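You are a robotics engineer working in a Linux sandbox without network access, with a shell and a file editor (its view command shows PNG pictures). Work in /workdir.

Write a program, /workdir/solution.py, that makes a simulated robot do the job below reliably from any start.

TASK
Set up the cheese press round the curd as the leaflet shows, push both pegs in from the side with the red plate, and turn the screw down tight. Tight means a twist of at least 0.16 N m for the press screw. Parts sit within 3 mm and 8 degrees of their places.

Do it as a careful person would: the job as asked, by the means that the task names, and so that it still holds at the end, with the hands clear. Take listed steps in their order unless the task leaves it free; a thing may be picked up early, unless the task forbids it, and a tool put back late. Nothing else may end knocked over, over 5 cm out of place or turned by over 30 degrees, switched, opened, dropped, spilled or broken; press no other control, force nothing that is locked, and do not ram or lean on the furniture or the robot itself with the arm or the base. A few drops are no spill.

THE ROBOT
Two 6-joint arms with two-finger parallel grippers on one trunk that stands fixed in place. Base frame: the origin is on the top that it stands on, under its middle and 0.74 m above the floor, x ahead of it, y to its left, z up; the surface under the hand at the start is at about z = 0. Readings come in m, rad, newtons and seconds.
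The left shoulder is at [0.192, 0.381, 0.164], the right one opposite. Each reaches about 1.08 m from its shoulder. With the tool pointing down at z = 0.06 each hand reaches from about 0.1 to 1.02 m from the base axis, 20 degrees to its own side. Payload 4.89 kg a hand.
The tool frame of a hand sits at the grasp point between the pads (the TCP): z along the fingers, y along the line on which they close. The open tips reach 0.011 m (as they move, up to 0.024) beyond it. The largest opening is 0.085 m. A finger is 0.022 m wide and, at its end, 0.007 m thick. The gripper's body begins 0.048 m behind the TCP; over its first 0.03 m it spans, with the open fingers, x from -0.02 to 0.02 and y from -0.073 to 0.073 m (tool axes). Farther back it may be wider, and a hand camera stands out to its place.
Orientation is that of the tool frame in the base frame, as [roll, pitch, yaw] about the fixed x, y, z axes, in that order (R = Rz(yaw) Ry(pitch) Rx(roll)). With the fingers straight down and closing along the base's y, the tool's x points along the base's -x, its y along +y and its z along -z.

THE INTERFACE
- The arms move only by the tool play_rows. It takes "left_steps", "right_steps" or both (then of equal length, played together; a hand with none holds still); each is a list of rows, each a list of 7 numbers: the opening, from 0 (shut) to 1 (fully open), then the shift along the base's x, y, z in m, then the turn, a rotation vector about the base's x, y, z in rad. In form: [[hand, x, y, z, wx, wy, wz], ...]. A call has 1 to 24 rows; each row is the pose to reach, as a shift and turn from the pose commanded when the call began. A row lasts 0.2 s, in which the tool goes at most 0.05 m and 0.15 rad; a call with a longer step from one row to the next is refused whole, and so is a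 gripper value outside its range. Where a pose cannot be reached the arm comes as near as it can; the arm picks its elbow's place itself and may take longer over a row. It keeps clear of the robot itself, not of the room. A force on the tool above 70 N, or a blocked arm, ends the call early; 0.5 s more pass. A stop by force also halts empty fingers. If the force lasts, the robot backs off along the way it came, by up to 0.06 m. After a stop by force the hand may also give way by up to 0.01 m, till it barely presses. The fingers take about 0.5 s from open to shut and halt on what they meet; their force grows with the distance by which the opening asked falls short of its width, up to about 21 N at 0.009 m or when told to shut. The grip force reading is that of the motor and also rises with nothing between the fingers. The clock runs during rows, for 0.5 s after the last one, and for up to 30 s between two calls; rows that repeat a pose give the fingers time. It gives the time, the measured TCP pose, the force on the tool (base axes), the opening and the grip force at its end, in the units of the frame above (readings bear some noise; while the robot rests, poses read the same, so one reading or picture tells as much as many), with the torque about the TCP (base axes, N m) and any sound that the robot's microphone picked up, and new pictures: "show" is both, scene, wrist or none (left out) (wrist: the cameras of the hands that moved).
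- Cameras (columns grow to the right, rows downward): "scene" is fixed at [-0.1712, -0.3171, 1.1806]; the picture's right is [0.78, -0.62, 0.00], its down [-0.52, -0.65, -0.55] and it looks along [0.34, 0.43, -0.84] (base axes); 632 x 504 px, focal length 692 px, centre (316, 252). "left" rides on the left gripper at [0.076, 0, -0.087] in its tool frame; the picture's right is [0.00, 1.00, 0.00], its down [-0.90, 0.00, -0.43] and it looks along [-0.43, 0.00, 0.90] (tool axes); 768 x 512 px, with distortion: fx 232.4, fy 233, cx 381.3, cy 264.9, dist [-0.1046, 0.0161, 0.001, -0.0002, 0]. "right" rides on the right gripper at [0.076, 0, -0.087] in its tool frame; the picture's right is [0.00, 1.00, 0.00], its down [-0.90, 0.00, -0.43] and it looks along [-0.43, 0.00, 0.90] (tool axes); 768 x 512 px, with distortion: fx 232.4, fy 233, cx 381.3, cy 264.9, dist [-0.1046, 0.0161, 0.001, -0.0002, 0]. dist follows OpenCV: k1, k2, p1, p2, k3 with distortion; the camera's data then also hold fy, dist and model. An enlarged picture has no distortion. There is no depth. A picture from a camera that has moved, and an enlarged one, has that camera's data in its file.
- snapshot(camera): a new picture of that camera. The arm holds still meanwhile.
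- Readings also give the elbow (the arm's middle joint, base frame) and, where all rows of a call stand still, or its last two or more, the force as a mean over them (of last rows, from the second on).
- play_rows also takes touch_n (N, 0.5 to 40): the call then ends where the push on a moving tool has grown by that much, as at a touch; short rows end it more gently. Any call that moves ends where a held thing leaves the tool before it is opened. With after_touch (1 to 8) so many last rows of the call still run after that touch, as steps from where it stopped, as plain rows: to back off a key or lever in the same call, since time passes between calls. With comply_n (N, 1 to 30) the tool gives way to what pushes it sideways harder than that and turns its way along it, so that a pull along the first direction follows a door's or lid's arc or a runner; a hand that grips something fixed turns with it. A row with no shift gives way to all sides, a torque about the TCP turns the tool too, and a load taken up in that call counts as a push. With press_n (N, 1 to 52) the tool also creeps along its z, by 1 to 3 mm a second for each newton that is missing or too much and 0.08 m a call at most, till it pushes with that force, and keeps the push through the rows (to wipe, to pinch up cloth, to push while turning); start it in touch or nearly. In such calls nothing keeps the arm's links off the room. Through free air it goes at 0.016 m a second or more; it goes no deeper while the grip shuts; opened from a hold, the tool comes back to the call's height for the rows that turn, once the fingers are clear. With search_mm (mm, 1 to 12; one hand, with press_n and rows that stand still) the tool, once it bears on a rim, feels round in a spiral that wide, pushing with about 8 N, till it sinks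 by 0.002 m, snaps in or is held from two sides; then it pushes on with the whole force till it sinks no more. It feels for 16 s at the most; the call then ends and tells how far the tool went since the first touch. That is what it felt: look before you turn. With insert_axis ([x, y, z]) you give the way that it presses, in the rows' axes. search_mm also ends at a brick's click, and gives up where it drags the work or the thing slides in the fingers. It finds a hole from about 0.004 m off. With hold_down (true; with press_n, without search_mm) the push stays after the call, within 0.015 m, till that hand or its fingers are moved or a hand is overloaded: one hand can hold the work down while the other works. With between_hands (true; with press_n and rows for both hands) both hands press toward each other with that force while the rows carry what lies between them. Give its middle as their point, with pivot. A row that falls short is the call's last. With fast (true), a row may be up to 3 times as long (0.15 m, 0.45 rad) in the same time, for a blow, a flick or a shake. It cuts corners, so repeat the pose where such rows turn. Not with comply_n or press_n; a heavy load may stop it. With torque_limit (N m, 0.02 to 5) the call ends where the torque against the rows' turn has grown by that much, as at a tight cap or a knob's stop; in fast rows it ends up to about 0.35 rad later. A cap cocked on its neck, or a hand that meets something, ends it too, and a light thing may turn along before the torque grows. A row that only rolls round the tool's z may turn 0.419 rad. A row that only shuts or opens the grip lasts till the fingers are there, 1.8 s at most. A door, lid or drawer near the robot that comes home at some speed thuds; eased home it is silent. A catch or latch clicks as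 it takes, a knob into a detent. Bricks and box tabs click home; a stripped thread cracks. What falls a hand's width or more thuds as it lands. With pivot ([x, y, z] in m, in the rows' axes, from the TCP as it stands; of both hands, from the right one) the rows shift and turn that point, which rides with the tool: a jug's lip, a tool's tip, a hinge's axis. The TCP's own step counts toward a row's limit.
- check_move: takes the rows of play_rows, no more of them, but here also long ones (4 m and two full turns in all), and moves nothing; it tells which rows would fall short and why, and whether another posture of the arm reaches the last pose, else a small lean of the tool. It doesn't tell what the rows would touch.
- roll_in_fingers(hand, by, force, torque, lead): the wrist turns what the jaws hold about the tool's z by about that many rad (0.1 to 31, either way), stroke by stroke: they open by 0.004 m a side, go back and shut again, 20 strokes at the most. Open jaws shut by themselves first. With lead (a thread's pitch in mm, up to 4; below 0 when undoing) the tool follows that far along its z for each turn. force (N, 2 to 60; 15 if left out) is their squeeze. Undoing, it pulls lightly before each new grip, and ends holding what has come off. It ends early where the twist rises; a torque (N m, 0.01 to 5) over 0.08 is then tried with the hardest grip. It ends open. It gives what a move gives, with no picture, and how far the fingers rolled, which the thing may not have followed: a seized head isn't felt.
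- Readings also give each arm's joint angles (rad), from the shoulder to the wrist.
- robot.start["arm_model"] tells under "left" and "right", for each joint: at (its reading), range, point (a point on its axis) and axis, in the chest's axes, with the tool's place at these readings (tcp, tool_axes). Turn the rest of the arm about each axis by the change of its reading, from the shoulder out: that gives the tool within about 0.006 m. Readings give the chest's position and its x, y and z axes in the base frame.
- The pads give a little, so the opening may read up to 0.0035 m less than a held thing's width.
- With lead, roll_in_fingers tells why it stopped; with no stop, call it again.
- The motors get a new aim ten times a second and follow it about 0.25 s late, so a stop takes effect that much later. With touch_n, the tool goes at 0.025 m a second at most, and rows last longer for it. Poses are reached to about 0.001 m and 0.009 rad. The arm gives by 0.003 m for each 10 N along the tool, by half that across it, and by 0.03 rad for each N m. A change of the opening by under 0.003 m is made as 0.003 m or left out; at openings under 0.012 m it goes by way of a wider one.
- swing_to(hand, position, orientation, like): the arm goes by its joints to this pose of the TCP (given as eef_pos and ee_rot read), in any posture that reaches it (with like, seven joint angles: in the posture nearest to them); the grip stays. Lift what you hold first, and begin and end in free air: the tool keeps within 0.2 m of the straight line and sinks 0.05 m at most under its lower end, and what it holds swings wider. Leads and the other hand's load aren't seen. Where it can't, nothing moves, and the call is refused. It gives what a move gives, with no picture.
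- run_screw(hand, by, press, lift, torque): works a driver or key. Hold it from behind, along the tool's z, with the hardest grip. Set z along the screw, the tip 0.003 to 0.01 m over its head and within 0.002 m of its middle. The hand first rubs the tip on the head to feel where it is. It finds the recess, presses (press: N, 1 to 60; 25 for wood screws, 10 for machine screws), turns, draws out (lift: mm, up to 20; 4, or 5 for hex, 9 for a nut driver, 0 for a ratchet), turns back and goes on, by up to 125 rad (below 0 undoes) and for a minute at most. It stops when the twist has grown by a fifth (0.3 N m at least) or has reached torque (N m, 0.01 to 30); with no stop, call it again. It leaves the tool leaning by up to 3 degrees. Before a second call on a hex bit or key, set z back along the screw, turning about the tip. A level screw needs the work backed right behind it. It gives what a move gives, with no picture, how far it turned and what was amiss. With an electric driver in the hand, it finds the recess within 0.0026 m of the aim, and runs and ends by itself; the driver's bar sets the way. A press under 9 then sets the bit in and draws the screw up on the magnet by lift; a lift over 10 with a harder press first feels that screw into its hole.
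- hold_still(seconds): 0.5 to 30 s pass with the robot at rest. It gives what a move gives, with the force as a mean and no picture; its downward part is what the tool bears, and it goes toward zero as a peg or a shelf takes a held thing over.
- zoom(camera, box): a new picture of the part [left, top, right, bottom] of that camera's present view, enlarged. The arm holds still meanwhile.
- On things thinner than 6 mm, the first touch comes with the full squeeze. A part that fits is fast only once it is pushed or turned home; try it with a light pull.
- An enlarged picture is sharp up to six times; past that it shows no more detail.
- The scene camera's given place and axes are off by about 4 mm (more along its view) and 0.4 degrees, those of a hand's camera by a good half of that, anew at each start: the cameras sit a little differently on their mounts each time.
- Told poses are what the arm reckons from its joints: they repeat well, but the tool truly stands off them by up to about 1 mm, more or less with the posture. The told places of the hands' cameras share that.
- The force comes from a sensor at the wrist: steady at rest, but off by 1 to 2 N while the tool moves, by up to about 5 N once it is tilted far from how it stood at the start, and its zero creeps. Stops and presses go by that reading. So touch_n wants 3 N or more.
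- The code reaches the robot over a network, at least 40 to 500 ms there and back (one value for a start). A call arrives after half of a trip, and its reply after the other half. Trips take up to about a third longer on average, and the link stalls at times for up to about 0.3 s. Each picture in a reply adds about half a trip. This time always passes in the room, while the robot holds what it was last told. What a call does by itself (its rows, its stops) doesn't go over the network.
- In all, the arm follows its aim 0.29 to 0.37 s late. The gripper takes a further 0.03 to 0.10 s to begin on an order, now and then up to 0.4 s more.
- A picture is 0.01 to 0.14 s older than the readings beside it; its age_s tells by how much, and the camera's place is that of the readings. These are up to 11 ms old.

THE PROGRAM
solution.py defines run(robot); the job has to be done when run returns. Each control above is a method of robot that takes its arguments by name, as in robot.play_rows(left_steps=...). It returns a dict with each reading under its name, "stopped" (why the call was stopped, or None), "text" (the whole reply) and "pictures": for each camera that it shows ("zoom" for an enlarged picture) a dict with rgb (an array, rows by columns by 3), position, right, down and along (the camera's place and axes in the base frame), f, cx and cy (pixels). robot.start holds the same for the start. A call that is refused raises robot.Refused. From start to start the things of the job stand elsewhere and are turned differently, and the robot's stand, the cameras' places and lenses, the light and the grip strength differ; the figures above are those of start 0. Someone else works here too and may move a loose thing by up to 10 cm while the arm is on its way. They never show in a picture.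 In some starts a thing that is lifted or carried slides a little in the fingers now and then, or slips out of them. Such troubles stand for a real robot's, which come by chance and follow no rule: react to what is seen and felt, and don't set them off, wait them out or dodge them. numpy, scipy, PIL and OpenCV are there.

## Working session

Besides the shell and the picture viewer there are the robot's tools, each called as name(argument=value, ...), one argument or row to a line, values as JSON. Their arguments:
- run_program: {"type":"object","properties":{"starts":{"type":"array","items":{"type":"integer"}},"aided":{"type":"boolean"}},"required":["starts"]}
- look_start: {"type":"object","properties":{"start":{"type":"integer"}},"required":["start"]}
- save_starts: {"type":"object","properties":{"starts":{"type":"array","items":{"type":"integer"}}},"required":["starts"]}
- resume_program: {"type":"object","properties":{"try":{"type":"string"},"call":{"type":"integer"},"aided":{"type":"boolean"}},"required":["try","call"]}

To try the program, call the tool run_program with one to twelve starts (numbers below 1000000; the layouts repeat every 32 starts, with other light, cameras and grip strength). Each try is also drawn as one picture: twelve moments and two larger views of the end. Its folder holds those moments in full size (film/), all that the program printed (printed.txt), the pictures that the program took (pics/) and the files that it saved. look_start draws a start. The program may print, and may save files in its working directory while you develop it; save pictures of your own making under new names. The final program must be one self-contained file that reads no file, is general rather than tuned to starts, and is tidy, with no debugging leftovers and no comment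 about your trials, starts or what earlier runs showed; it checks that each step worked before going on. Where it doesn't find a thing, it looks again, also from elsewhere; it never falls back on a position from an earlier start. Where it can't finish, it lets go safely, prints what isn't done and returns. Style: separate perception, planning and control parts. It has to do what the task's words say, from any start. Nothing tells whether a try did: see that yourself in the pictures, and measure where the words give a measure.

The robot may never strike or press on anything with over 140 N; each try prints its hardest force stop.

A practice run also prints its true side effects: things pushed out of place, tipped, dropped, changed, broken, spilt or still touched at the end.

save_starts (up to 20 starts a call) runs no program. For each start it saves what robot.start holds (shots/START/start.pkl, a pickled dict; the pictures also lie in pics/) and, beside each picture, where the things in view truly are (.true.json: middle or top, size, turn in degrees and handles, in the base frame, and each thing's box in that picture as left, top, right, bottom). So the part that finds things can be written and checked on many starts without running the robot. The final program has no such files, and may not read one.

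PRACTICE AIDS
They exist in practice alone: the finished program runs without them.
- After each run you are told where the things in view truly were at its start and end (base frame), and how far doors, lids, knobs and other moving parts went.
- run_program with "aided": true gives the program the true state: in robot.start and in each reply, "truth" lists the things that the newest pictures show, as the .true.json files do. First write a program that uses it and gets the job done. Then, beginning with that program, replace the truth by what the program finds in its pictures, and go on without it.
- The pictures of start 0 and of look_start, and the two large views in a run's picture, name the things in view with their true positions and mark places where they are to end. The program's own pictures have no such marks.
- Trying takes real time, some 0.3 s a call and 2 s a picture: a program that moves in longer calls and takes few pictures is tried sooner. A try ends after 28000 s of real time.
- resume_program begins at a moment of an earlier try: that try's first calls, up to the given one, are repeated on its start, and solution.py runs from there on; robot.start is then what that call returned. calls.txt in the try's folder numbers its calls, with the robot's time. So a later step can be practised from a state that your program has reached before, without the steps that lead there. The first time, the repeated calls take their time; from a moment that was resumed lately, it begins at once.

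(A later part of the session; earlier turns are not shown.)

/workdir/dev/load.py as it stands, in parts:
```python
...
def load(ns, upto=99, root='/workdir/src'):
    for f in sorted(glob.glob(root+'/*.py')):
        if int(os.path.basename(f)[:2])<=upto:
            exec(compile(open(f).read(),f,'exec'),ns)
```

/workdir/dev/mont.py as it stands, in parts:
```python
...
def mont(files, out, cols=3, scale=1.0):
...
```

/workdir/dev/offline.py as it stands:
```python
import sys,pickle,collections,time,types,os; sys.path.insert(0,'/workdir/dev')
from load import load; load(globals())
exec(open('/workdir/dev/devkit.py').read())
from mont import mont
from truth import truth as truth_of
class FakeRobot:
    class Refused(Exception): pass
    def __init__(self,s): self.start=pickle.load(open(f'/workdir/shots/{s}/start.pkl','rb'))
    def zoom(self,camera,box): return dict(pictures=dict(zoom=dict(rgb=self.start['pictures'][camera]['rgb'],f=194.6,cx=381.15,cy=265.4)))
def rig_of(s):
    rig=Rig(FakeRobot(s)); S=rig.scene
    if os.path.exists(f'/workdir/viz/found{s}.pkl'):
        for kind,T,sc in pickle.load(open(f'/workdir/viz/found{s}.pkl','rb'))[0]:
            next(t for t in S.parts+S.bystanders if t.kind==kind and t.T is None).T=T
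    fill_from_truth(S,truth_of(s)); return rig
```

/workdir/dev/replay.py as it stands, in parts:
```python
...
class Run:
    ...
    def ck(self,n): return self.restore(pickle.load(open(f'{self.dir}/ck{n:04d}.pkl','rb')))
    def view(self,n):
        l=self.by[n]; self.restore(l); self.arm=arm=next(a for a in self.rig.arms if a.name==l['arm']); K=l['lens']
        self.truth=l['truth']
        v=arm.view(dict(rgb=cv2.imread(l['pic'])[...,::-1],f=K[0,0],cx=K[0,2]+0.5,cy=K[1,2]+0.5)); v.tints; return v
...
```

View /tmp/m.png

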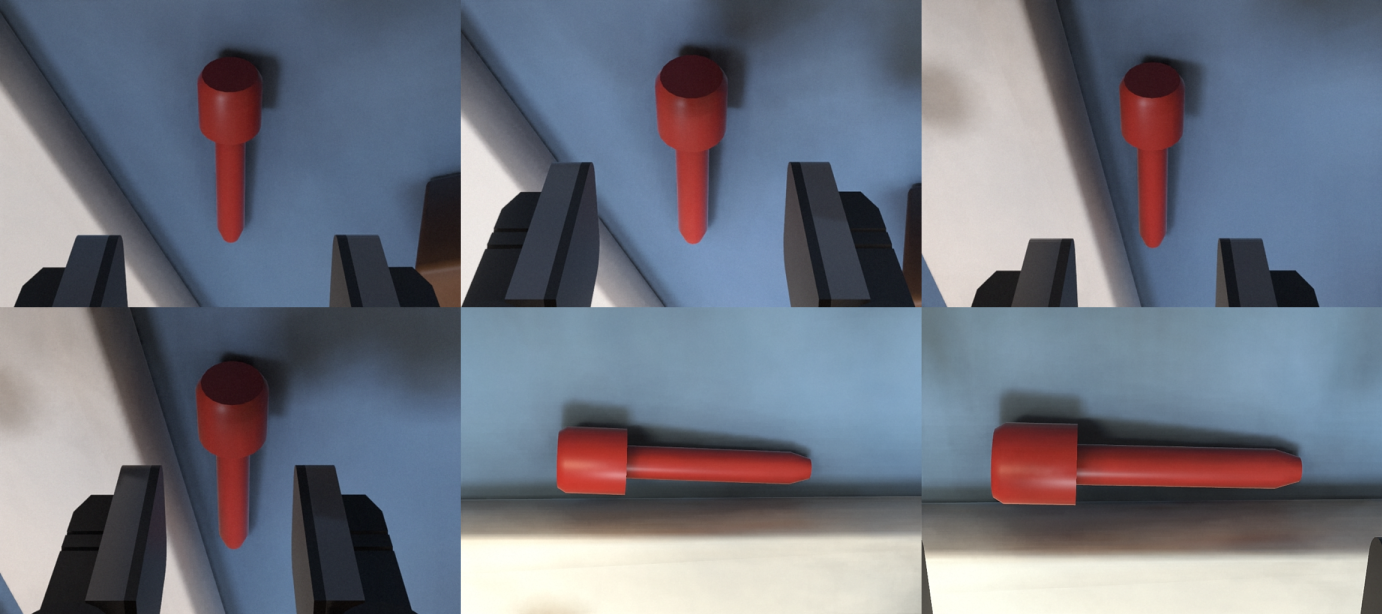

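```bash
cd /workdir; cat dev/why.py; cat src/22_robot_shapes.py; ls shots/16 shots/16/pics; python - <<'EOF'
import json,glob
f=glob.glob('/workdir/shots/16/pics/*scene*.true.json')[0]
d=json.load(open(f))
for t in (d if isinstance(d,list) else d.get('things',d)): print(t)
EOF
```

```text
exec(open('/workdir/dev/offline.py').read())
def setq(arm,q):
    a=np.array(arm.rig.state[arm.name+'_joint angles'],float); a[Kinematics.JOINTS]=q; arm.rig.state[arm.name+'_joint angles']=a
def draw_top(S,c,r=0.17,px=420):
    im=np.full((px,px,3),255,np.uint8); P=lambda p:((np.asarray(p)[...,:2]-c[:2])/r*px/2+px/2)[...,::-1].astype(np.int32)
    if S.clutter is not None:
        g=np.stack(np.meshgrid(np.linspace(-r,r,px)+c[0],np.linspace(-r,r,px)+c[1],[0.004],indexing='ij'),-1).reshape(-1,3)
        im[(ndimage.map_coordinates(S.clutter,((g-S.LOW)/S.CELL).T,order=1,mode='nearest')<0).reshape(px,px)]=(200,230,200)
    for t in S.known():
        for so in t.body.solids: cv2.polylines(im,[cv2.convexHull(P(apply(t.T,so.hull)))],True,(0,0,0),1)
        cv2.putText(im,t.kind,tuple(map(int,P(t.middle))),0,0.4,(255,0,0))
    for b in ((0.06,0.42),(0.06,-0.42)): cv2.circle(im,tuple(map(int,P(b))),int(0.078/r*px/2),(0,0,255))
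    return im
def blame(m,T):
    q=m.kinematics.solve(T[None])
    if np.isnan(q).any(): return -1,'ik'
    c,r,mg=m.spheres(q); room=m.room(q,8)[0]; need=r+mg; best=(9,'')
    for t in m.scene.known(m.ignore):
        d=t.body.depth(apply(inverse(t.T),c[0]))-need; i=np.argmin(d); best=min(best,(d[i],f'{t.kind}#{i-45}r{r[i]*1000:.0f}'))
    d=8*(c[0,:,2]-need); i=np.argmin(d); best=min(best,(d[i],f'floor#{i-45}'))
    return room,(best[1] if abs(best[0]-room)<1e-3 else 'robot/clutter')
if __name__=='__main__':
  ims=[]
  for spec in sys.argv[1:]:
    s,want=spec.split(','); rig=rig_of(int(s)); S=rig.scene
    for arm in rig.arms: setq(arm,arm.parking())
    for kind in KIT[1:]:
        things=[t for t in S.parts if t.kind==kind and not t.fitted and t.T is not None]; places=open_places(S,kind)
        if kind==want:
            for th in things:
                if plan_transfer(rig.arms,[th],places): continue
                res=[]
                for arm in rig.arms:
                    for g in grasps_for(kind):
                        T=th.T
                        if kind not in FOLDS and abs(T[2,2])<0.9: T=frame(T[:3,3],T[:3,2],Z)
                        tools=T@symmetries(kind)@g.T; tools=tools[(tools[:,2,2]<-0.35)&(np.abs(tools[:,2,1])<0.4)]
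                        for tl in tools:
                            m=arm.mover(g.gap,None,[th]); w=min([blame(m,tl@shift(0,0,-b)) for b in (0,0.03,0.075)]+[blame(arm.mover(g.width,None,[th]),tl)])
                            res.append((round(w[0]*1000,1),w[1],arm.name,round(g.cost,2)))
                print(s,kind,np.round(th.middle,3),*sorted(res,reverse=True)[:5]); ims.append(draw_top(S,th.middle))
            break
        th=things[0]; th.T=places[0].T; th.fitted=True; th.side=places[0].side
  mont(ims,'/workdir/viz/a.png',4,1)
# ======================================================================================
# The robot's own shape
# ======================================================================================

FULL_GAP, PAD_GIVE = 0.0853, 1.3 * MM
CAMERA_MOUNT = frame((0.0756, 0, -0.087), (-0.4307, 0, 0.9025), Y)
TOOL_DOWN = frame((0, 0, 0), -Z, -X)

# The robot may stop an arm that comes nearer than this to its own shoulder and column, a column's foot, or the other arm.
OWN_BERTH, FOOT_BERTH, OTHER_BERTH, LEAST_BERTH = 0.028, 0.042, 0.034, 0.005


def finger_reach(gap):
    """How far the finger tips stand beyond the tool's origin at an opening."""
    return 0.011 - 0.044 + np.sqrt(0.0575 ** 2 - (0.037 - (FULL_GAP - gap) / 2) ** 2)


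def bar(a, b, width, thickness):
    """A link of the gripper, between two points (y, z) of the tool frame."""
    a, b = np.array([0, *a]), np.array([0, *b])
    half = np.array([width, thickness, thickness]) / 2
    return Block(-half, half + np.linalg.norm(b - a) * Z, radius=0.45 * thickness, place=frame(a, b - a, X))


def finger_pads(gap):
    y, tip = gap / 2, finger_reach(gap)
    return [Block((-0.011, y, tip - 0.038), (0.011, y + 0.0073, tip), place=turn(Z, a)) for a in (0, np.pi)]


@lru_cache(None)
def gripper_body(gap_mm):
    """The gripper in the tool frame, for an opening in whole millimetres."""
    gap = gap_mm * MM
    y, tip, shut = gap / 2, finger_reach(gap), 1 - gap / FULL_GAP
    solids = finger_pads(gap)
    elbow = (0.063 - 0.012 * shut ** 1.5, -0.088 + 0.024 * shut)
    for a in (0, np.pi):
        solids.append(Block((-0.008, y + 0.007, tip - 0.045), (0.008, y + 0.0138, tip - 0.0065), place=turn(Z, a)))
    for s in (-1, 1):
        inner, outer = (s * (y + 0.0075), tip - 0.043), (s * (y + 0.026), tip - 0.051)
        solids += [bar(inner, (s * 0.013, -0.078), 0.036, 0.012), bar(inner, outer, 0.026, 0.012),
                   bar(outer, (s * elbow[0], elbow[1]), 0.027, 0.013)]
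    solids += [Block((-0.017, -0.022, -0.075), (0.017, 0.022, -0.049)),
               Block((-0.02, -0.05, -0.095), (0.02, 0.05, -0.066), radius=0.012)]
    return Body(solids)


def spheres_in(block):
    """Spheres (x, y, z, radius) that fill a block."""
    radius = block.half.min()
    ticks = [np.linspace(lo + radius, hi - radius, int(np.ceil((hi - lo - 2 * radius) / (1.9 * radius) - 0.01)) + 1)
             for lo, hi in zip(block.low, block.high)]
    centres = apply(block.place, list(itertools.product(*ticks)))
    return np.column_stack([centres, np.full(len(centres), radius)])


@lru_cache(None)
def hand_spheres(gap_mm):
    """Rows of (x, y, z, radius, margin) that stand for the gripper and its camera."""
    solids = gripper_body(gap_mm).solids
    corners = np.vstack([pad.corners() for pad in solids[:2]])
    groups = [(np.column_stack([corners, np.zeros(len(corners))]), MM),
              (np.vstack([spheres_in(s) for s in solids[:4]]), 1.2 * MM),
              (np.vstack([spheres_in(s) for s in solids[4:]]), 3 * MM),
              (np.array([[0, 0, -0.105, 0.04], [0, 0, -0.135, 0.043], [-0.042, 0, -0.105, 0.022],
                         [0.05, 0, -0.11, 0.02], [0.082, -0.01, -0.099, 0.024], [0.082, 0.01, -0.099, 0.024]]), 8 * MM)]
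    return np.vstack([np.column_stack([rows, np.full(len(rows), margin)]) for rows, margin in groups])


def arm_capsules(kinematics, q):
    """The arm's links as (start, end, radius), from the shoulder to the wrist, for rows of joint angles."""
    c = kinematics.chain(q)
    side, link, elbow, wrist, knuckle = (c[k] for k in ("side", "link", "elbow", "wrist", "knuckle"))
    base, tool_z = kinematics.base + 0 * side, c["tool"][:, :3, 2]
    offset = kinematics.shoulder_offset * side
    return [(base + 0.05 * side, base + 0.158 * side, 0.062), (base + offset, elbow + offset, 0.052),
            (elbow + 0.02 * side, elbow + 0.155 * side, 0.06), (elbow, wrist, 0.042),
            (wrist - 0.015 * side, wrist + 0.11 * side, 0.042), (knuckle - 0.11 * link, knuckle, 0.042),
            (knuckle - 0.02 * tool_z, knuckle + 0.085 * tool_z, 0.042)]


def stand_capsules(bases):
    """What of the robot never moves: the arms' columns and the camera pole between them."""
    found = [((0, 0, 0), (0, 0, 0.03), 0.05), ((-0.08, 0, 0.075), (0.025, 0, 0.075), 0.035),
             ((-0.01, 0, 0.08), (-0.2, 0, 0.9), 0.025)]
    for base in bases:
        foot = base * [1, 1, 0]
        found += [(foot, foot + 0.016 * Z, 0.078), (foot + 0.054 * Z, foot + 0.056 * Z, 0.062, FOOT_BERTH),
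                  (foot + 0.062 * Z, base + 0.015 * Z, 0.062, OWN_BERTH)]
    return [Capsule(*c) for c in found]


class Capsule:
    """A round-ended rod in the base frame; it screens and collides like a body, and arms give it a berth."""

    def __init__(self, start, end, thickness, berth=LEAST_BERTH):
        self.start, self.span = np.ravel(start).astype(float), np.ravel(end) - np.ravel(start)
        self.thickness, self.berth = thickness, berth
        self.middle = self.start + self.span / 2
        self.radius = np.linalg.norm(self.span) / 2 + thickness

    def depth(self, points, within=None):
        p = points - self.start
        p = p - np.clip(p @ self.span / (self.span @ self.span), 0, 1)[..., None] * self.span
        return np.sqrt(np.einsum("...i,...i", p, p)) - self.thickness
shots/16:
pics
start.pkl

shots/16/pics:
000_left.json
000_left.png
000_left.true.json
000_right.json
000_right.png
000_right.true.json
000_scene.json
000_scene.png
000_scene.true.json
{'name': 'cheese press base', 'centre': [0.338, 0.012, 0.021], 'size': [0.236, 0.136, 0.041], 'yaw': -90.0, 'tilt': 0, 'foot_top_z': [0.0, 0.041], 'box': [273, 231, 364, 326]}
{'name': 'press post', 'centre': [0.448, -0.06, 0.096], 'size': [0.028, 0.03, 0.191], 'yaw': -111.0, 'tilt': 0, 'foot_top_z': [0.0, 0.191], 'box': [364, 209, 383, 290]}
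{'name': 'locking peg', 'centre': [0.39, -0.374, 0.006], 'size': [0.016, 0.061, 0.016], 'yaw': -120.0, 'tilt': 13, 'foot_top_z': [-0.006, 0.019], 'box': [414, 395, 450, 405]}
{'name': 'press post', 'centre': [0.287, -0.212, 0.017], 'size': [0.028, 0.03, 0.191], 'yaw': 65.0, 'tilt': 88, 'foot_top_z': [-0.001, 0.035], 'box': [283, 344, 389, 366]}
{'name': 'locking peg', 'centre': [0.236, -0.24, 0.006], 'size': [0.016, 0.061, 0.016], 'yaw': -46.0, 'tilt': 13, 'foot_top_z': [-0.006, 0.019], 'box': [307, 367, 325, 393]}
{'name': 'whey dish', 'centre': [0.268, 0.229, 0.012], 'size': [0.114, 0.114, 0.024], 'yaw': -3.0, 'tilt': 0, 'foot_top_z': [0.0, 0.024], 'box': [213, 218, 223, 240]}
{'name': 'drainer', 'centre': [0.23, 0.365, 0.009], 'size': [0.076, 0.076, 0.018], 'yaw': 167.0, 'tilt': 0, 'foot_top_z': [0.0, 0.018], 'box': [187, 196, 220, 220]}
{'name': 'round curd', 'centre': [0.555, 0.369, 0.018], 'size': [0.056, 0.056, 0.036], 'yaw': -115.0, 'tilt': 0, 'foot_top_z': [0.0, 0.036]}
{'name': 'mould hoop', 'centre': [0.45, 0.201, 0.026], 'size': [0.066, 0.066, 0.052], 'yaw': 102.0, 'tilt': 0, 'foot_top_z': [0.0, 0.052], 'box': [302, 196, 331, 231]}
{'name': 'follower', 'centre': [0.188, -0.157, 0.017], 'size': [0.059, 0.059, 0.033], 'yaw': -12.0, 'tilt': 0, 'foot_top_z': [0.0, 0.033], 'box': [266, 342, 289, 370]}
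{'name': 'pressure block', 'centre': [0.32, -0.133, 0.013], 'size': [0.04, 0.04, 0.026], 'yaw': -97.0, 'tilt': 0, 'foot_top_z': [0.0, 0.026], 'box': [322, 313, 343, 336]}
{'name': 'press screw', 'centre': [0.381, -0.181, 0.016], 'size': [0.052, 0.045, 0.088], 'yaw': 176.0, 'tilt': 77, 'foot_top_z': [-0.016, 0.048], 'box': [352, 303, 384, 347]}
{'name': 'leaflet', 'centre': [0.621, 0.046, 0.133], 'size': [0.42, 0.193, 0.265], 'yaw': -90.0, 'tilt': 0, 'foot_top_z': [0.0, 0.265], 'box': [335, 90, 512, 306]}
{'name': 'post holder', 'centre': [0.445, -0.24, 0.017], 'size': [0.176, 0.064, 0.034], 'yaw': -90.0, 'tilt': 0, 'foot_top_z': [0.0, 0.034], 'box': [379, 298, 460, 380]}
{'name': 'gingerbread man', 'centre': [0.46, -0.445, 0.045], 'size': [0.054, 0.007, 0.078], 'yaw': -90.0, 'tilt': 0, 'foot_top_z': [0.006, 0.084], 'box': [484, 383, 507, 421]}
{'name': 'curd saucer', 'centre': [0.41, 0.335, 0.004], 'size': [0.091, 0.091, 0.008], 'yaw': -90.0, 'tilt': 0, 'foot_top_z': [0.0, 0.009]}
```

```bash
cd /workdir; cat > /tmp/a.py <<'EOF'
exec(open('/workdir/dev/replay.py').read())
R=Run('036_start16')
ims=[]
for n in (362,366,368,372):
    v=R.view(n); ims.append(cv2.imread(R.by[n]['pic']))
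    for t in R.truth: 
        if t['centre'][1]<-0.3 and n==372: print(t)
mont(ims,'/tmp/m.png',2,0.9)
print(R.cks)
rig=R.ck(349); S=rig.scene
i0,i1=int((0.3-S.LOW[0])/S.CELL),int((0.5-S.LOW[0])/S.CELL); j0,j1=int((-0.48-S.LOW[1])/S.CELL),int((-0.34-S.LOW[1])/S.CELL)
np.set_printoptions(linewidth=250,threshold=100000)
print((S.heights[i0:i1:2,j0:j1]*1000).round().astype(int))
EOF
python /tmp/a.py
```

```text
{'name': 'locking peg', 'centre': [0.385, -0.398, 0.007], 'size': [0.016, 0.061, 0.016], 'yaw': 75.0, 'tilt': 158, 'foot_top_z': [-0.007, 0.02]}
{'name': 'red lollipop', 'centre': [0.27, -0.433, 0.037], 'size': [0.021, 0.021, 0.061], 'yaw': -90.0, 'tilt': 0, 'foot_top_z': [0.006, 0.067]}
{'name': 'yellow lollipop', 'centre': [0.355, -0.457, 0.037], 'size': [0.021, 0.021, 0.061], 'yaw': -90.0, 'tilt': 0, 'foot_top_z': [0.006, 0.067]}
{'name': 'peg rest', 'centre': [0.26, -0.34, 0.007], 'size': [0.068, 0.06, 0.014], 'yaw': -90.0, 'tilt': 0, 'foot_top_z': [0.0, 0.014]}
{'name': 'garden rack', 'centre': [0.365, -0.445, 0.009], 'size': [0.06, 0.22, 0.018], 'yaw': -90.0, 'tilt': 0, 'foot_top_z': [0.0, 0.018]}
['/workdir/runs/036_start16/ck0068.pkl', '/workdir/runs/036_start16/ck0095.pkl', '/workdir/runs/036_start16/ck0118.pkl', '/workdir/runs/036_start16/ck0142.pkl', '/workdir/runs/036_start16/ck0177.pkl', '/workdir/runs/036_start16/ck0201.pkl', '/workdir/runs/036_start16/ck0228.pkl', '/workdir/runs/036_start16/ck0251.pkl', '/workdir/runs/036_start16/ck0274.pkl', '/workdir/runs/036_start16/ck0298.pkl', '/workdir/runs/036_start16/ck0324.pkl', '/workdir/runs/036_start16/ck0349.pkl', '/workdir/runs/036_start16/ck0358.pkl', '/workdir/runs/036_start16/ck0382.pkl', '/workdir/runs/036_start16/ck0408.pkl', '/workdir/runs/036_start16/ck0435.pkl', '/workdir/runs/036_start16/ck0461.pkl',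 '/workdir/runs/036_start16/ck0487.pkl', '/workdir/runs/036_start16/ck0512.pkl', '/workdir/runs/036_start16/ck0534.pkl', '/workdir/runs/036_start16/ck0555.pkl', '/workdir/runs/036_start16/ck0578.pkl', '/workdir/runs/036_start16/ck0602.pkl']
[[ 0  0 23 28 32 32 38 42 48 52 52 57 57 42 23  0  0  0  0  0  0  0  0  0  0  0  0  0]
 [ 0  0 23 28 28 32 38 42 48 52 52 57 57 42 23  0  0  0  0  0  0  0  0  0  0  0  0  0]
 [ 0  0 23 28 28 32 38 42 48 52 52 57 57 42 23  0  0  0  0  0  0  0  0  0  0  0  0  0]
 [ 0  0 23 28 28 32 38 42 48 52 52 57 57 42 23  0  0  0  0  0  0  0  0  0  0  0  0  0]
 [ 0  0 23 28 28 32 38 42 48 52 52 57 57 42 23  0  0  0  0  0  0  0  0  0  0  0  0  0]
 [ 0  0 88 62 68 73 78 73 73 78 88 88 57 42 23  0  0  0  0  0  0  0  0  0  0  0  0  0]
 [ 0  0 57 62 73 78 78 73 93 93 93 88 57 42 23  0  0  0  0  0  0  0  0  0  0  0  0  0]
 [ 0  0 48 52 52 32 38 42 48 88 88 88 57 42 28  0  0  0  0  0  0  0  0  0  0  0  0  0]
 [ 0 78 78 78 32 32 38 42 48 78 82 88 62 42 23  0  0  0  0  0  0  0  0  0  0  0  0  0]
 [ 0 93 93 93 93 88 38 42 48 78 82 88 62 48 23  0  0  0  0  0  0  0  0  0  0  0  0  0]
 [ 0 93 93 93 93 88 38 42 48 52 82 88 57 42 23  0  0  0  0  0  0  0  0  0  0  0  0  0]
 [ 0 93 93 93 93 88 38 42 48 78 82 88 57 42 23  0  0  0  0  0  0  0  0  0  0  0  0  0]
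 [ 0 93 93 93 93 88 38 42 48 78 82 88 57 42 23  0  0  0  0  0  0  0  0  0  0  0  0  0]
 [ 0 93 93 93 93 93 93 68 48 78 82 88 57 42 23  0  0  0  0  0  0  0  0  0  0  0  0  0]
 [ 0 93 93 93 93 93 93 42 48 82 82 88 57 48 23  0  0  0  0  0  0  0  0  0  0  0  0  0]
 [ 0 82 82 88 93 73 73 73 73 82 82 88 68 48 28  0  0  0  0  0  0  0  0  0  0  0  0  0]
 [ 0  0 57 62 68 73 82 88 93 93 88 73 68 68 28  0  0  0  0  0  0  0  0  0  0  0  0  0]
 [ 0  0 23 32 38 48 57 62 73 52 52 32 32 32 28  0  0  0  0  0  0  0  0  0  0  0  0  0]
 [ 0  0  0  0  0  0  0  0  0  0  0  0  0  0  0  0  0  0  0  0  0  0  0  0  0  0  0  0]
 [ 0  0  0  0  0  0  0  0  0  0  0  0  0  0  0  0  0  0  0  0  0  0  0  0  0  0  0  0]]
```

View /tmp/m.png

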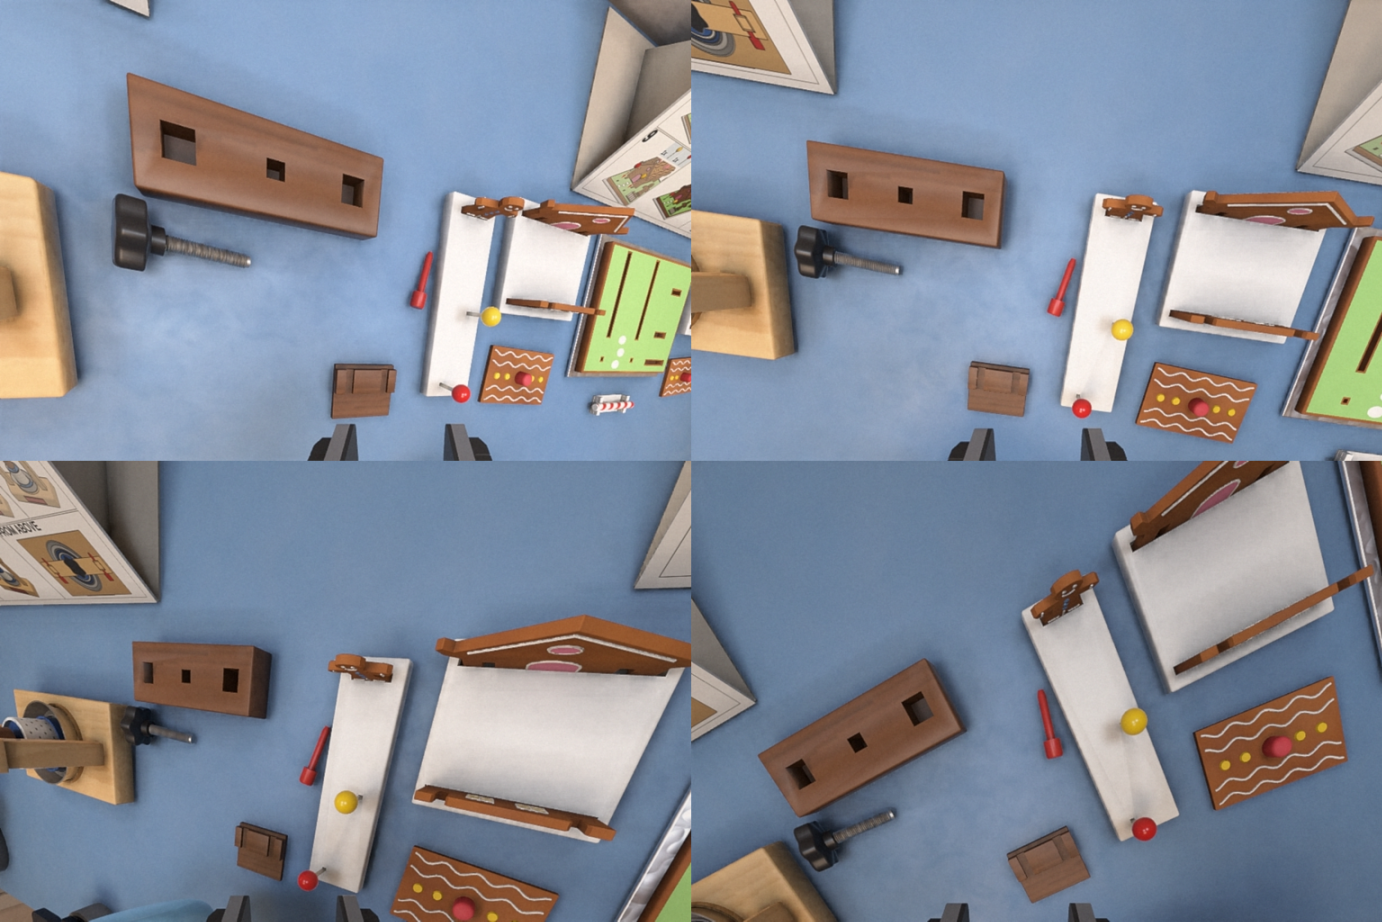

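```bash
cd /workdir; echo 6; awk -F'[][ ]' '($2>=140 && $2<=160) || ($2>=470 && $2<=515)' runs/036_start6/log.txt | cut -c1-190; echo 13;  awk -F'[][ ]' '($2>=368 && $2<=402)' runs/036_start13/log.txt | cut -c1-170
```

```text
6
[142 305s c121]     held hoop 0.39 d[0.3 0.  0.1] r[1. 1. 0.] e[0.1 0.3 0.5]
[142 305s c121]     refit base 0.91 v2 d[-0.3  0.2  0. ] r0 e[-0.4 -0.5 -0.3]
[142 305s c121]     refit drainer 0.63 v2 d[ 0. -0. -0.] r0 e[-0.3 -0.2 -0.2]
[144 314s c121]     go touch 4 -> True off[0.1 0.4 8. ] F[ 0.5 -0.4  1. ] gap 66.7
[144 314s c121]   pushed hoop [1.  0.4 6.5]
[148 319s c121]     refit hoop 0.63 v1 d[-0.2  0.4  0.3] r12 e[0.5 0.5 1. ]
[148 319s c121]   seat hoop True [1.4 0.8 7.8]
[148 319s c125] == follower follower left cost 2.53 g0.35 w22/40 tilt 20 side 0 at [ 0.175 -0.352  0.017] park -2.1
[152 333s c125]     refit follower 0.87 v1 d[-3.  -1.3 -1. ] r2 e[-0.6 -0.3 -1. ]
[154 335s c125]     refit follower 0.87 v1 d[ 0.2 -0.2  0.2] r0 e[-0.4 -0.5 -0.8]
[156 340s c125]     go touch 5 -> False off[ 1.  -2.6  8.5] F[ 1.3  0.  -1.4] gap 39.6
[156 340s c125] TROUBLE the left arm stopped short of the follower
[158 347s c129] == follower follower left cost 3.78 g0.79 w22/40 tilt 45 side 0 at [ 0.173 -0.354  0.016] park -2.1
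[471 1014s c248]     go touch 5 -> False off[ 0.3 -0.   0.2] F[ 0.4  0.2 -0.3] gap 69.6
[472 1016s c248]     grip gap 52.3 f40.9
[475 1019s c248]     held screw 0.75 d[ 0.  -0.7  0.7] r[ -2.  24. -23.] e[ 0.3 -0.4 -0.1]
[478 1025s c248]     look covers 0.90 f194
[478 1025s c249]     held screw 0.84 d[-0.1 -0.8  1.6] r[ -2.  -7. -25.] e[ 0.8 -0.5  0.6]
[478 1025s c249]     refit base 0.00 v2 d[0. 0. 0.] r0 e[ 1.2 -0.2  0.7]
[479 1025s c251]     relocate_press False
[479 1025s c251] TROUBLE the base is not where it was seen
[479 1025s c251] -- set_aside 
[481 1036s c251]     go touch 4 -> True off[ 0.5 -0.3 18.6] F[0.7 0.  0.9] gap 52.1
[484 1042s c251] -- look_again [0.141 0.139 0.015]
[493 1058s c259]     relocate_press True
[493 1058s c261] -- look_again [0.34  0.014 0.022]
[504 1097s c269] == screw screw right cost 0.92 g0.00 w52/70 tilt 31 side 0 at [0.141 0.14  0.015] park -1.0
[509 1118s c270]     refit screw 0.85 v1 d[ 0.3 -0.6  2.6] r116 e[ 0.3 -0.4  1.7]
[511 1121s c270]     refit screw 0.86 v1 d[-0.1  0.2 -0. ] r4 e[ 0.1 -0.1  1.7]
[513 1125s c270]     go touch 5 -> False off[-0.1 -0.4  0.5] F[ 1.  -0.3  0.9] gap 69.6
[514 1127s c270]     grip gap 52.1 f40.9
13
[369 736s c207]     go touch 5 -> False off[0.1 0.4 0.1] F[-0.4 -0.4  1. ] gap 69.4
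[370 737s c207]     grip gap 51.8 f33.5
[373 741s c207]     held screw 0.77 d[ 0.3 -0.1 -0.4] r[-4. 17. -3.] e[ 1.2  0.3 -0.3]
[376 747s c208]     look covers 0.89 f194
[376 747s c208]     held screw 0.81 d[-0.2 -0.2  1.3] r[ -2. -13.  -6.] e[ 2.4 -0.4  1. ]
[376 747s c208]     refit base 0.00 v2 d[0. 0. 0.] r0 e[ 2.   0.5 -0.3]
[377 747s c209]     relocate_press False
[377 747s c209] TROUBLE the base is not where it was seen
[377 747s c209] -- set_aside 
[380 758s c209]     go touch 4 -> True off[-0.1 -0.7 17.7] F[ 0.1 -0.5  0.9] gap 51.8
[383 763s c209] -- look_again [0.16  0.119 0.015]
[396 797s c212]     refit base 0.57 v4 d[0. 0. 0.] r0 e[ 2.   0.5 -0.3]
[396 797s c221]     relocate_press True
[396 797s c222]     refit peg 0.46 v3 d[0. 0. 0.] r0 e[-0.4  0.1  4. ]
[396 797s c223]     refit beam 0.68 v4 d[ 1.2  1.  -2.4] r2 e[1.1 1.2 0.9]
[396 797s c224]     refit screw 0.68 v4 d[ 1.   0.7 -0.1] r29 e[ 0.9  0.1 -1.5]
[396 797s c225] -- look_again [0.357 0.115 0.021]
```

```bash
cd /workdir; echo 18; awk -F'[][ ]' '($2>=428 && $2<=545)' runs/036_start18/log.txt | cut -c1-170; echo 12;  awk -F'[][ ]' '($2>=355 && $2<=420)' runs/036_start12/log.txt | cut -c1-170
```

```text
18
[430 938s c345]     refit screw 0.83 v1 d[ 1.2 -0.3  0.1] r95 e[ 0.3 -0.6  0.3]
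[432 940s c345]     refit screw 0.85 v1 d[0.2 0.4 0.4] r16 e[ 0.4 -0.1  0.7]
[434 945s c345]     go touch 5 -> False off[ 0.1 -0.2 -0.1] F[ 0.  -0.9 -0.6] gap 69.6
[435 946s c345]     grip gap 49.7 f43.5
[438 950s c346]     held screw 0.86 d[0.2 0.2 0.5] r[ 3. 34. 10.] e[-0.6  0.3  0.3]
[441 956s c346]     look covers 0.94 f194
[441 956s c347]     held screw 0.77 d[0.1 0.1 0.8] r[ 0. 30.  9.] e[0.  0.5 0.4]
[441 956s c347]     refit base 0.80 v2 d[0. 0. 0.] r0 e[-0.6 -0.6 -0.6]
[442 956s c351]     relocate_press True
[442 956s c351]     refit beam 0.85 v2 d[ 2.5 -0.3  0.2] r8 e[-1.  -0.8  0.4]
[445 962s c351]     look covers 0.94 f194
[445 962s c351]     held screw 0.77 d[-1.8  0.4  3.3] r[-221.  -61. -136.] e[1.7 2.7 0.7]
[445 962s c351]     refit base 0.83 v2 d[0. 0. 0.] r0 e[-2.8 -0.6 -0.6]
[446 962s c353]     relocate_press True
[446 962s c354]     refit beam 0.81 v2 d[-0.5  0.  -0.1] r5 e[-0.9 -1.1  0.2]
[450 969s c354]     look covers 0.94 f194
[450 969s c354]     held screw 0.83 d[-1.9  0.2  3.8] r[ -2. -69.  10.] e[ 2.6  3.  -0. ]
[450 969s c355]     held screw 0.83 d[-0.2 -0.2  0.8] r[-657.   -4. -423.] e[ 2.8  3.3 -0.1]
[450 969s c355]     refit base 0.83 v2 d[0. 0. 0.] r0 e[-2.2 -0.9 -0.6]
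[451 969s c361]     relocate_press True
[451 969s c361]     refit beam 0.86 v2 d[ 0.2 -0.3  0.2] r1 e[-0.7 -0.7  0.4]
[454 978s c361]     look covers 0.94 f194
[454 978s c361]     held screw 0.79 d[0.3 0.1 0.5] r[ 0. 38. 10.] e[-0.8 -0.2  0.2]
[454 978s c362]     held screw 0.82 d[-0.   0.   0.2] r[-1.  8.  4.] e[1.7 3.6 0.1]
[454 978s c362]     refit base 0.87 v2 d[-0.7 -0.3 -0.1] r2 e[-2.9 -0.5 -0.7]
[454 978s c362]     refit beam 0.80 v2 d[ 0.1  0.1 -0.1] r1 e[-1.3 -0.9  0.3]
[456 982s c362]     go touch 4 -> True off[ 0.5 -0.2 51.3] F[-1.6 -0.3 -0.9] gap 49.7
[457 984s c362]     go touch 8 -> True off[ 0.4 -0.2 51.2] F[-0.9  0.  -0.3] gap 49.7
[457 984s c362]   pushed screw [44.3  0.9 11.1]
[461 987s c362]     look covers 0.94 f194
[461 987s c363]     held screw 0.83 d[-1.8  0.4  3.8] r[ -2. -64.  16.] e[ 2.   3.1 -0.5]
[461 987s c363]     held screw 0.84 d[-0.1  0.2  0.2] r[-1.  6.  4.] e[ 2.4  3.8 -0.6]
[461 987s c363]     refit base 0.85 v2 d[ 0.6 -0.1  0.1] r1 e[-2.3 -0.6 -0.6]
[461 987s c364]     refit beam 0.86 v2 d[-0.1  0.   0. ] r1 e[-0.8 -1.   0.4]
[464 990s c364]     look covers 0.94 f194
[464 990s c364]     held screw 0.79 d[0.4 0.3 0.3] r[ 0. 53. 14.] e[-0.4  0.1 -0.2]
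[464 990s c365]     held screw 0.83 d[ 0. -0.  0.] r[ 0.  6. -0.] e[ 2.3  4.2 -0.4]
[464 990s c365]     refit base 0.87 v2 d[-0.4 -0.1 -0. ] r2 e[-2.7 -0.8 -0.7]
[464 990s c365]     refit beam 0.79 v2 d[ 0.1  0.1 -0.1] r1 e[-1.  -1.   0.2]
[466 995s c365]     go touch 4 -> True off[ 0.   0.4 51.1] F[-0.7  0.  -1.3] gap 49.7
[467 996s c365]     go touch 8 -> True off[ 0.1  0.5 51.1] F[-1.3 -0.1 -0.6] gap 49.7
[467 996s c365]   pushed screw [44.1  1.4  5.5]
[471 1000s c365]     look covers 0.94 f194
[471 1000s c366]     held screw 0.81 d[-0.8  0.5  2.7] r[ -1. -16.  19.] e[ 1.   2.1 -0.5]
[471 1000s c366]     held screw 0.81 d[-0.   0.2 -0. ] r[ 1. 12.  4.] e[ 2.3  4.  -0.3]
[471 1000s c366]     refit base 0.85 v2 d[ 0.  -0.1  0. ] r1 e[-2.7 -0.9 -0.6]
[471 1000s c367]     refit beam 0.86 v2 d[-0.1  0.   0.1] r1 e[-1.1 -1.2  0.3]
[474 1003s c367]     look covers 0.94 f194
[474 1003s c367]     held screw 0.78 d[0.3 0.4 0.1] r[ 2. 72. 17.] e[ 0.4 -0.7  0.6]
[474 1003s c368]     held screw 0.80 d[-1.1  0.1  1.6] r[  1. -18.   4.] e[3.  3.2 0.4]
[474 1003s c368]     refit base 0.85 v2 d[0.4 0.2 0. ] r0 e[-2.3 -0.7 -0.6]
[474 1003s c368]     refit beam 0.81 v2 d[-0.2 -0.1  0. ] r2 e[-0.9 -1.   0.4]
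[476 1008s c368]     go touch 4 -> True off[ 0.4  0.5 51.1] F[-1.   0.2 -0.7] gap 45.5
[477 1009s c368]     go touch 8 -> True off[ 0.4  0.4 51. ] F[-1.2  0.6 -0.9] gap 45.1
[477 1009s c368]   pushed screw [44.1  0.9  4.8]
[481 1013s c368]     look covers 0.94 f194
[481 1013s c369]     held screw 0.80 d[-0.9  0.8  3.2] r[-456.  -28. -240.] e[ 0.4  0.5 -0.6]
[481 1013s c369]     held screw 0.84 d[0.3 0.3 0.2] r[-677.   27. -395.] e[ 1.1  1.8 -0.7]
[481 1013s c369]     refit base 0.85 v2 d[-0.1  0.1 -0. ] r4 e[-2.4 -0.6 -0.6]
[481 1013s c369]     refit beam 0.85 v2 d[-0.1 -0.1  0.2] r2 e[-1.1 -1.1  0.5]
[484 1016s c369]     look covers 0.94 f194
[484 1016s c371]     held screw 0.80 d[-3.6  0.9  7.9] r[-26.  32.  17.] e[ 2.8  5.  -0.4]
[484 1016s c371]     held screw 0.83 d[-1.2  0.   1.7] r[ 0. -6. -1.] e[ 1.8  3.4 -0.2]
[484 1016s c372]     refit base 0.85 v2 d[0. 0. 0.] r0 e[-2.4 -0.6 -0.6]
[485 1016s c374]     relocate_press True
[485 1016s c374]     refit beam 0.82 v2 d[-0.3 -0.4 -0.1] r4 e[-1.3 -1.1  0.5]
[487 1024s c374]     go touch 4 -> True off[ 0.6  0.4 51. ] F[-1.4  0.  -1.3] gap 45.1
[488 1025s c374]     go touch 8 -> True off[ 0.3  0.1 51. ] F[-1.1 -0.2 -1. ] gap 45.1
[488 1025s c374]   pushed screw [44.   1.2  5.5]
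[489 1028s c374] TROUBLE the screw would not go into its place
[489 1028s c374] -- set_aside 
[492 1037s c374]     go touch 4 -> True off[-0.3  0.2 21.4] F[-0.6 -0.4  0.7] gap 45.1
[495 1043s c374] -- look_again [0.139 0.141 0.017]
[505 1064s c382]     relocate_press True
[505 1064s c384]     refit screw 0.57 v4 d[ 5.7  6.7 -3.9] r469 e[-2.1  0.4 -2.5]
[505 1064s c386] |     found | screw 0.82 [0.15 0.15]
[505 1064s c386] -- look_again [0.342 0.12  0.139]
[517 1108s c394] == screw screw left cost 0.85 g0.00 w52/70 tilt 31 side 0 at [0.146 0.148 0.017] park -1.0
[521 1125s c394]     refit screw 0.88 v1 d[-0.1 -1.1  0.4] r10 e[-0.7  0.3  1.6]
[523 1127s c395]     refit screw 0.88 v1 d[-0.   0.3 -0.4] r2 e[-0.7  0.5  1.2]
[525 1131s c395]     go touch 5 -> False off[-0.3 -0.1 -0.3] F[-1.5 -0.6  1.9] gap 69.3
[526 1133s c395]     grip gap 52.2 f43.3
[529 1136s c395]     held screw 0.85 d[ 0.3 -0.3  0.6] r[-1. -0. -1.] e[-1.1 -0.1  1.8]
[532 1142s c396]     held screw 0.95 d[ 0.2 -0.3  0.8] r[-0.  3.  0.] e[-1.9  0.3 -0.1]
[532 1142s c396]     refit base 0.78 v2 d[0. 0. 0.] r0 e[-1.7  0.2  1.2]
[533 1142s c401]     relocate_press True
[533 1142s c401]     refit beam 0.87 v2 d[-0.1  0.1  0.6] r4 e[-1.1 -0.7 -0.4]
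[536 1150s c402]     held screw 0.89 d[ 0.3 -0.3  0.7] r[-0.  5.  1.] e[-2.1  0.3  0.1]
[536 1150s c402]     refit base 0.79 v2 d[0. 0. 0.] r0 e[-1.6 -0.2 -0.3]
[537 1150s c408]     relocate_press True
[537 1150s c408]     refit beam 0.87 v2 d[0.  0.2 0.2] r1 e[-1.4 -0.7 -0.3]
[540 1164s c408]     go touch 4 -> True off[-0.1  0.4  7.6] F[ 2.4  5.3 -0.1] gap 52.2
[540 1164s c408]   pushed screw [0.7 0.3 7.3]
[544 1170s c408]     refit screw 0.72 v1 d[-0.9  1.4  0.3] r1048 e[-2.1  1.9  0.2]
[544 1170s c408]   seat screw True [0.9 1.7 8. ]
[544 1170s c408] -- look_again [0.342 0.12  0.169]
12
[355 680s c195]     refit post 0.81 v1 d[ 0.1 -0.6 -0. ] r10 e[ 0.3 -0.3  0.5]
[355 680s c195]     refit beam 0.91 v1 d[ 0.  -0.6  0. ] r3 e[-0.8 -0.5 -0.1]
[355 680s c196]     refit peg 0.94 v1 d[-0.1  0.  -0. ] r0 e[ 0.1 -0.5  0.1]
[355 680s c196]   peg gap 0.1
[355 680s c196] == screw screw right cost 1.74 g0.40 w52/70 tilt 15 side 0 at [ 0.164 -0.184  0.015] park -1.0
[359 692s c197]     refit screw 0.83 v1 d[0.3 0.2 1.1] r9 e[-0.5  0.5  0.6]
[361 694s c197]     refit screw 0.83 v1 d[-0.1  0.3 -0.3] r5 e[-0.6  0.8  0.2]
[363 698s c197]     go touch 5 -> False off[ 0.1  0.3 -0.3] F[-0.8  0.3  0.1] gap 69.5
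[364 699s c197]     grip gap 47.3 f40.0
[365 701s c197] TROUBLE the fingers did not shut on the screw as they should
[366 704s c197] -- look_again [ 0.164 -0.183  0.016]
[378 739s c206]     relocate_press True
[378 739s c207]     refit screw 0.38 v4 d[0. 0. 0.] r0 e[-9.6 -3.2  0.2]
[378 739s c208]     refit rest 0.63 v4 d[ 0.7 -0.3 -0.4] r4 e[ 0.7 -0.3 -1. ]
[378 739s c211] |     found | screw 0.87 [ 0.17 -0.18]
[378 739s c214] == screw screw right cost 3.33 g0.80 w52/70 tilt 15 side 0 at [ 0.174 -0.18   0.015] park -1.0
[381 760s c214]     refit screw 0.91 v1 d[ 0.4 -1.1  2.8] r36 e[-0.1 -0.7  1.8]
[383 761s c215]     refit screw 0.89 v1 d[-0.3 -0.  -0.4] r3 e[-0.4 -0.7  1.4]
[385 766s c215]     go touch 5 -> False off[ 0.1 -0.3 -0. ] F[-0.5  0.  -0.1] gap 70.0
[386 767s c215]     grip gap 47.3 f36.7
[387 769s c215] TROUBLE the fingers did not shut on the screw as they should
[388 772s c215] -- look_again [ 0.174 -0.181  0.017]
[398 801s c218]     refit rest 0.64 v4 d[ 0.  -0.3  0.6] r1 e[ 0.8 -0.6 -0.4]
[398 801s c223] == screw screw left cost 1.07 g0.20 w52/70 tilt 16 side 0 at [ 0.176 -0.175  0.016] park -2.1
[404 830s c224]     refit screw 0.80 v1 d[0.1 0.5 1.1] r31 e[0.4 0.2 0.7]
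[406 832s c225]     refit screw 0.85 v1 d[ 0.  -0.   0.2] r13 e[0.4 0.2 0.9]
[408 837s c225]     go touch 5 -> False off[ 0.5  0.3 -0.1] F[ 0.3 -0.7 -0.7] gap 69.5
[409 838s c225]     grip gap 51.9 f40.6
[412 841s c225]     held screw 0.82 d[-1.4  0.7  3.2] r[-451.  -35. -269.] e[-0.3 -0.2 -1.9]
[416 849s c226]     look covers 0.94 f281
[416 849s c226]     held screw 0.92 d[0.1 0.9 0.9] r[-2.  7. 10.] e[-0.7  0.8 -0.4]
[416 849s c227]     held screw 0.88 d[0.1 0.2 0.1] r[-443.  -25. -276.] e[ 1.1 -1.3 -0.5]
[416 849s c227]     refit base 0.81 v2 d[0. 0. 0.] r0 e[ 0.4  0.3 -1.6]
[417 849s c234]     relocate_press True
[417 849s c234]     refit beam 0.88 v2 d[-1.3  0.7  0.2] r5 e[-0.7  0.2 -0. ]
[420 858s c234]     look covers 0.94 f275
[420 858s c234]     held screw 0.91 d[0.1 0.8 0.8] r[-2. 12. 10.] e[-0.2  1.2 -0.3]
[420 858s c235]     refit base 0.86 v2 d[-0.1  0.1 -0. ] r1 e[ 0.5  0.  -0.6]
[420 858s c235]     refit beam 0.88 v2 d[ 0.  -0.2 -0.2] r0 e[-0.8  0.  -0.2]
```

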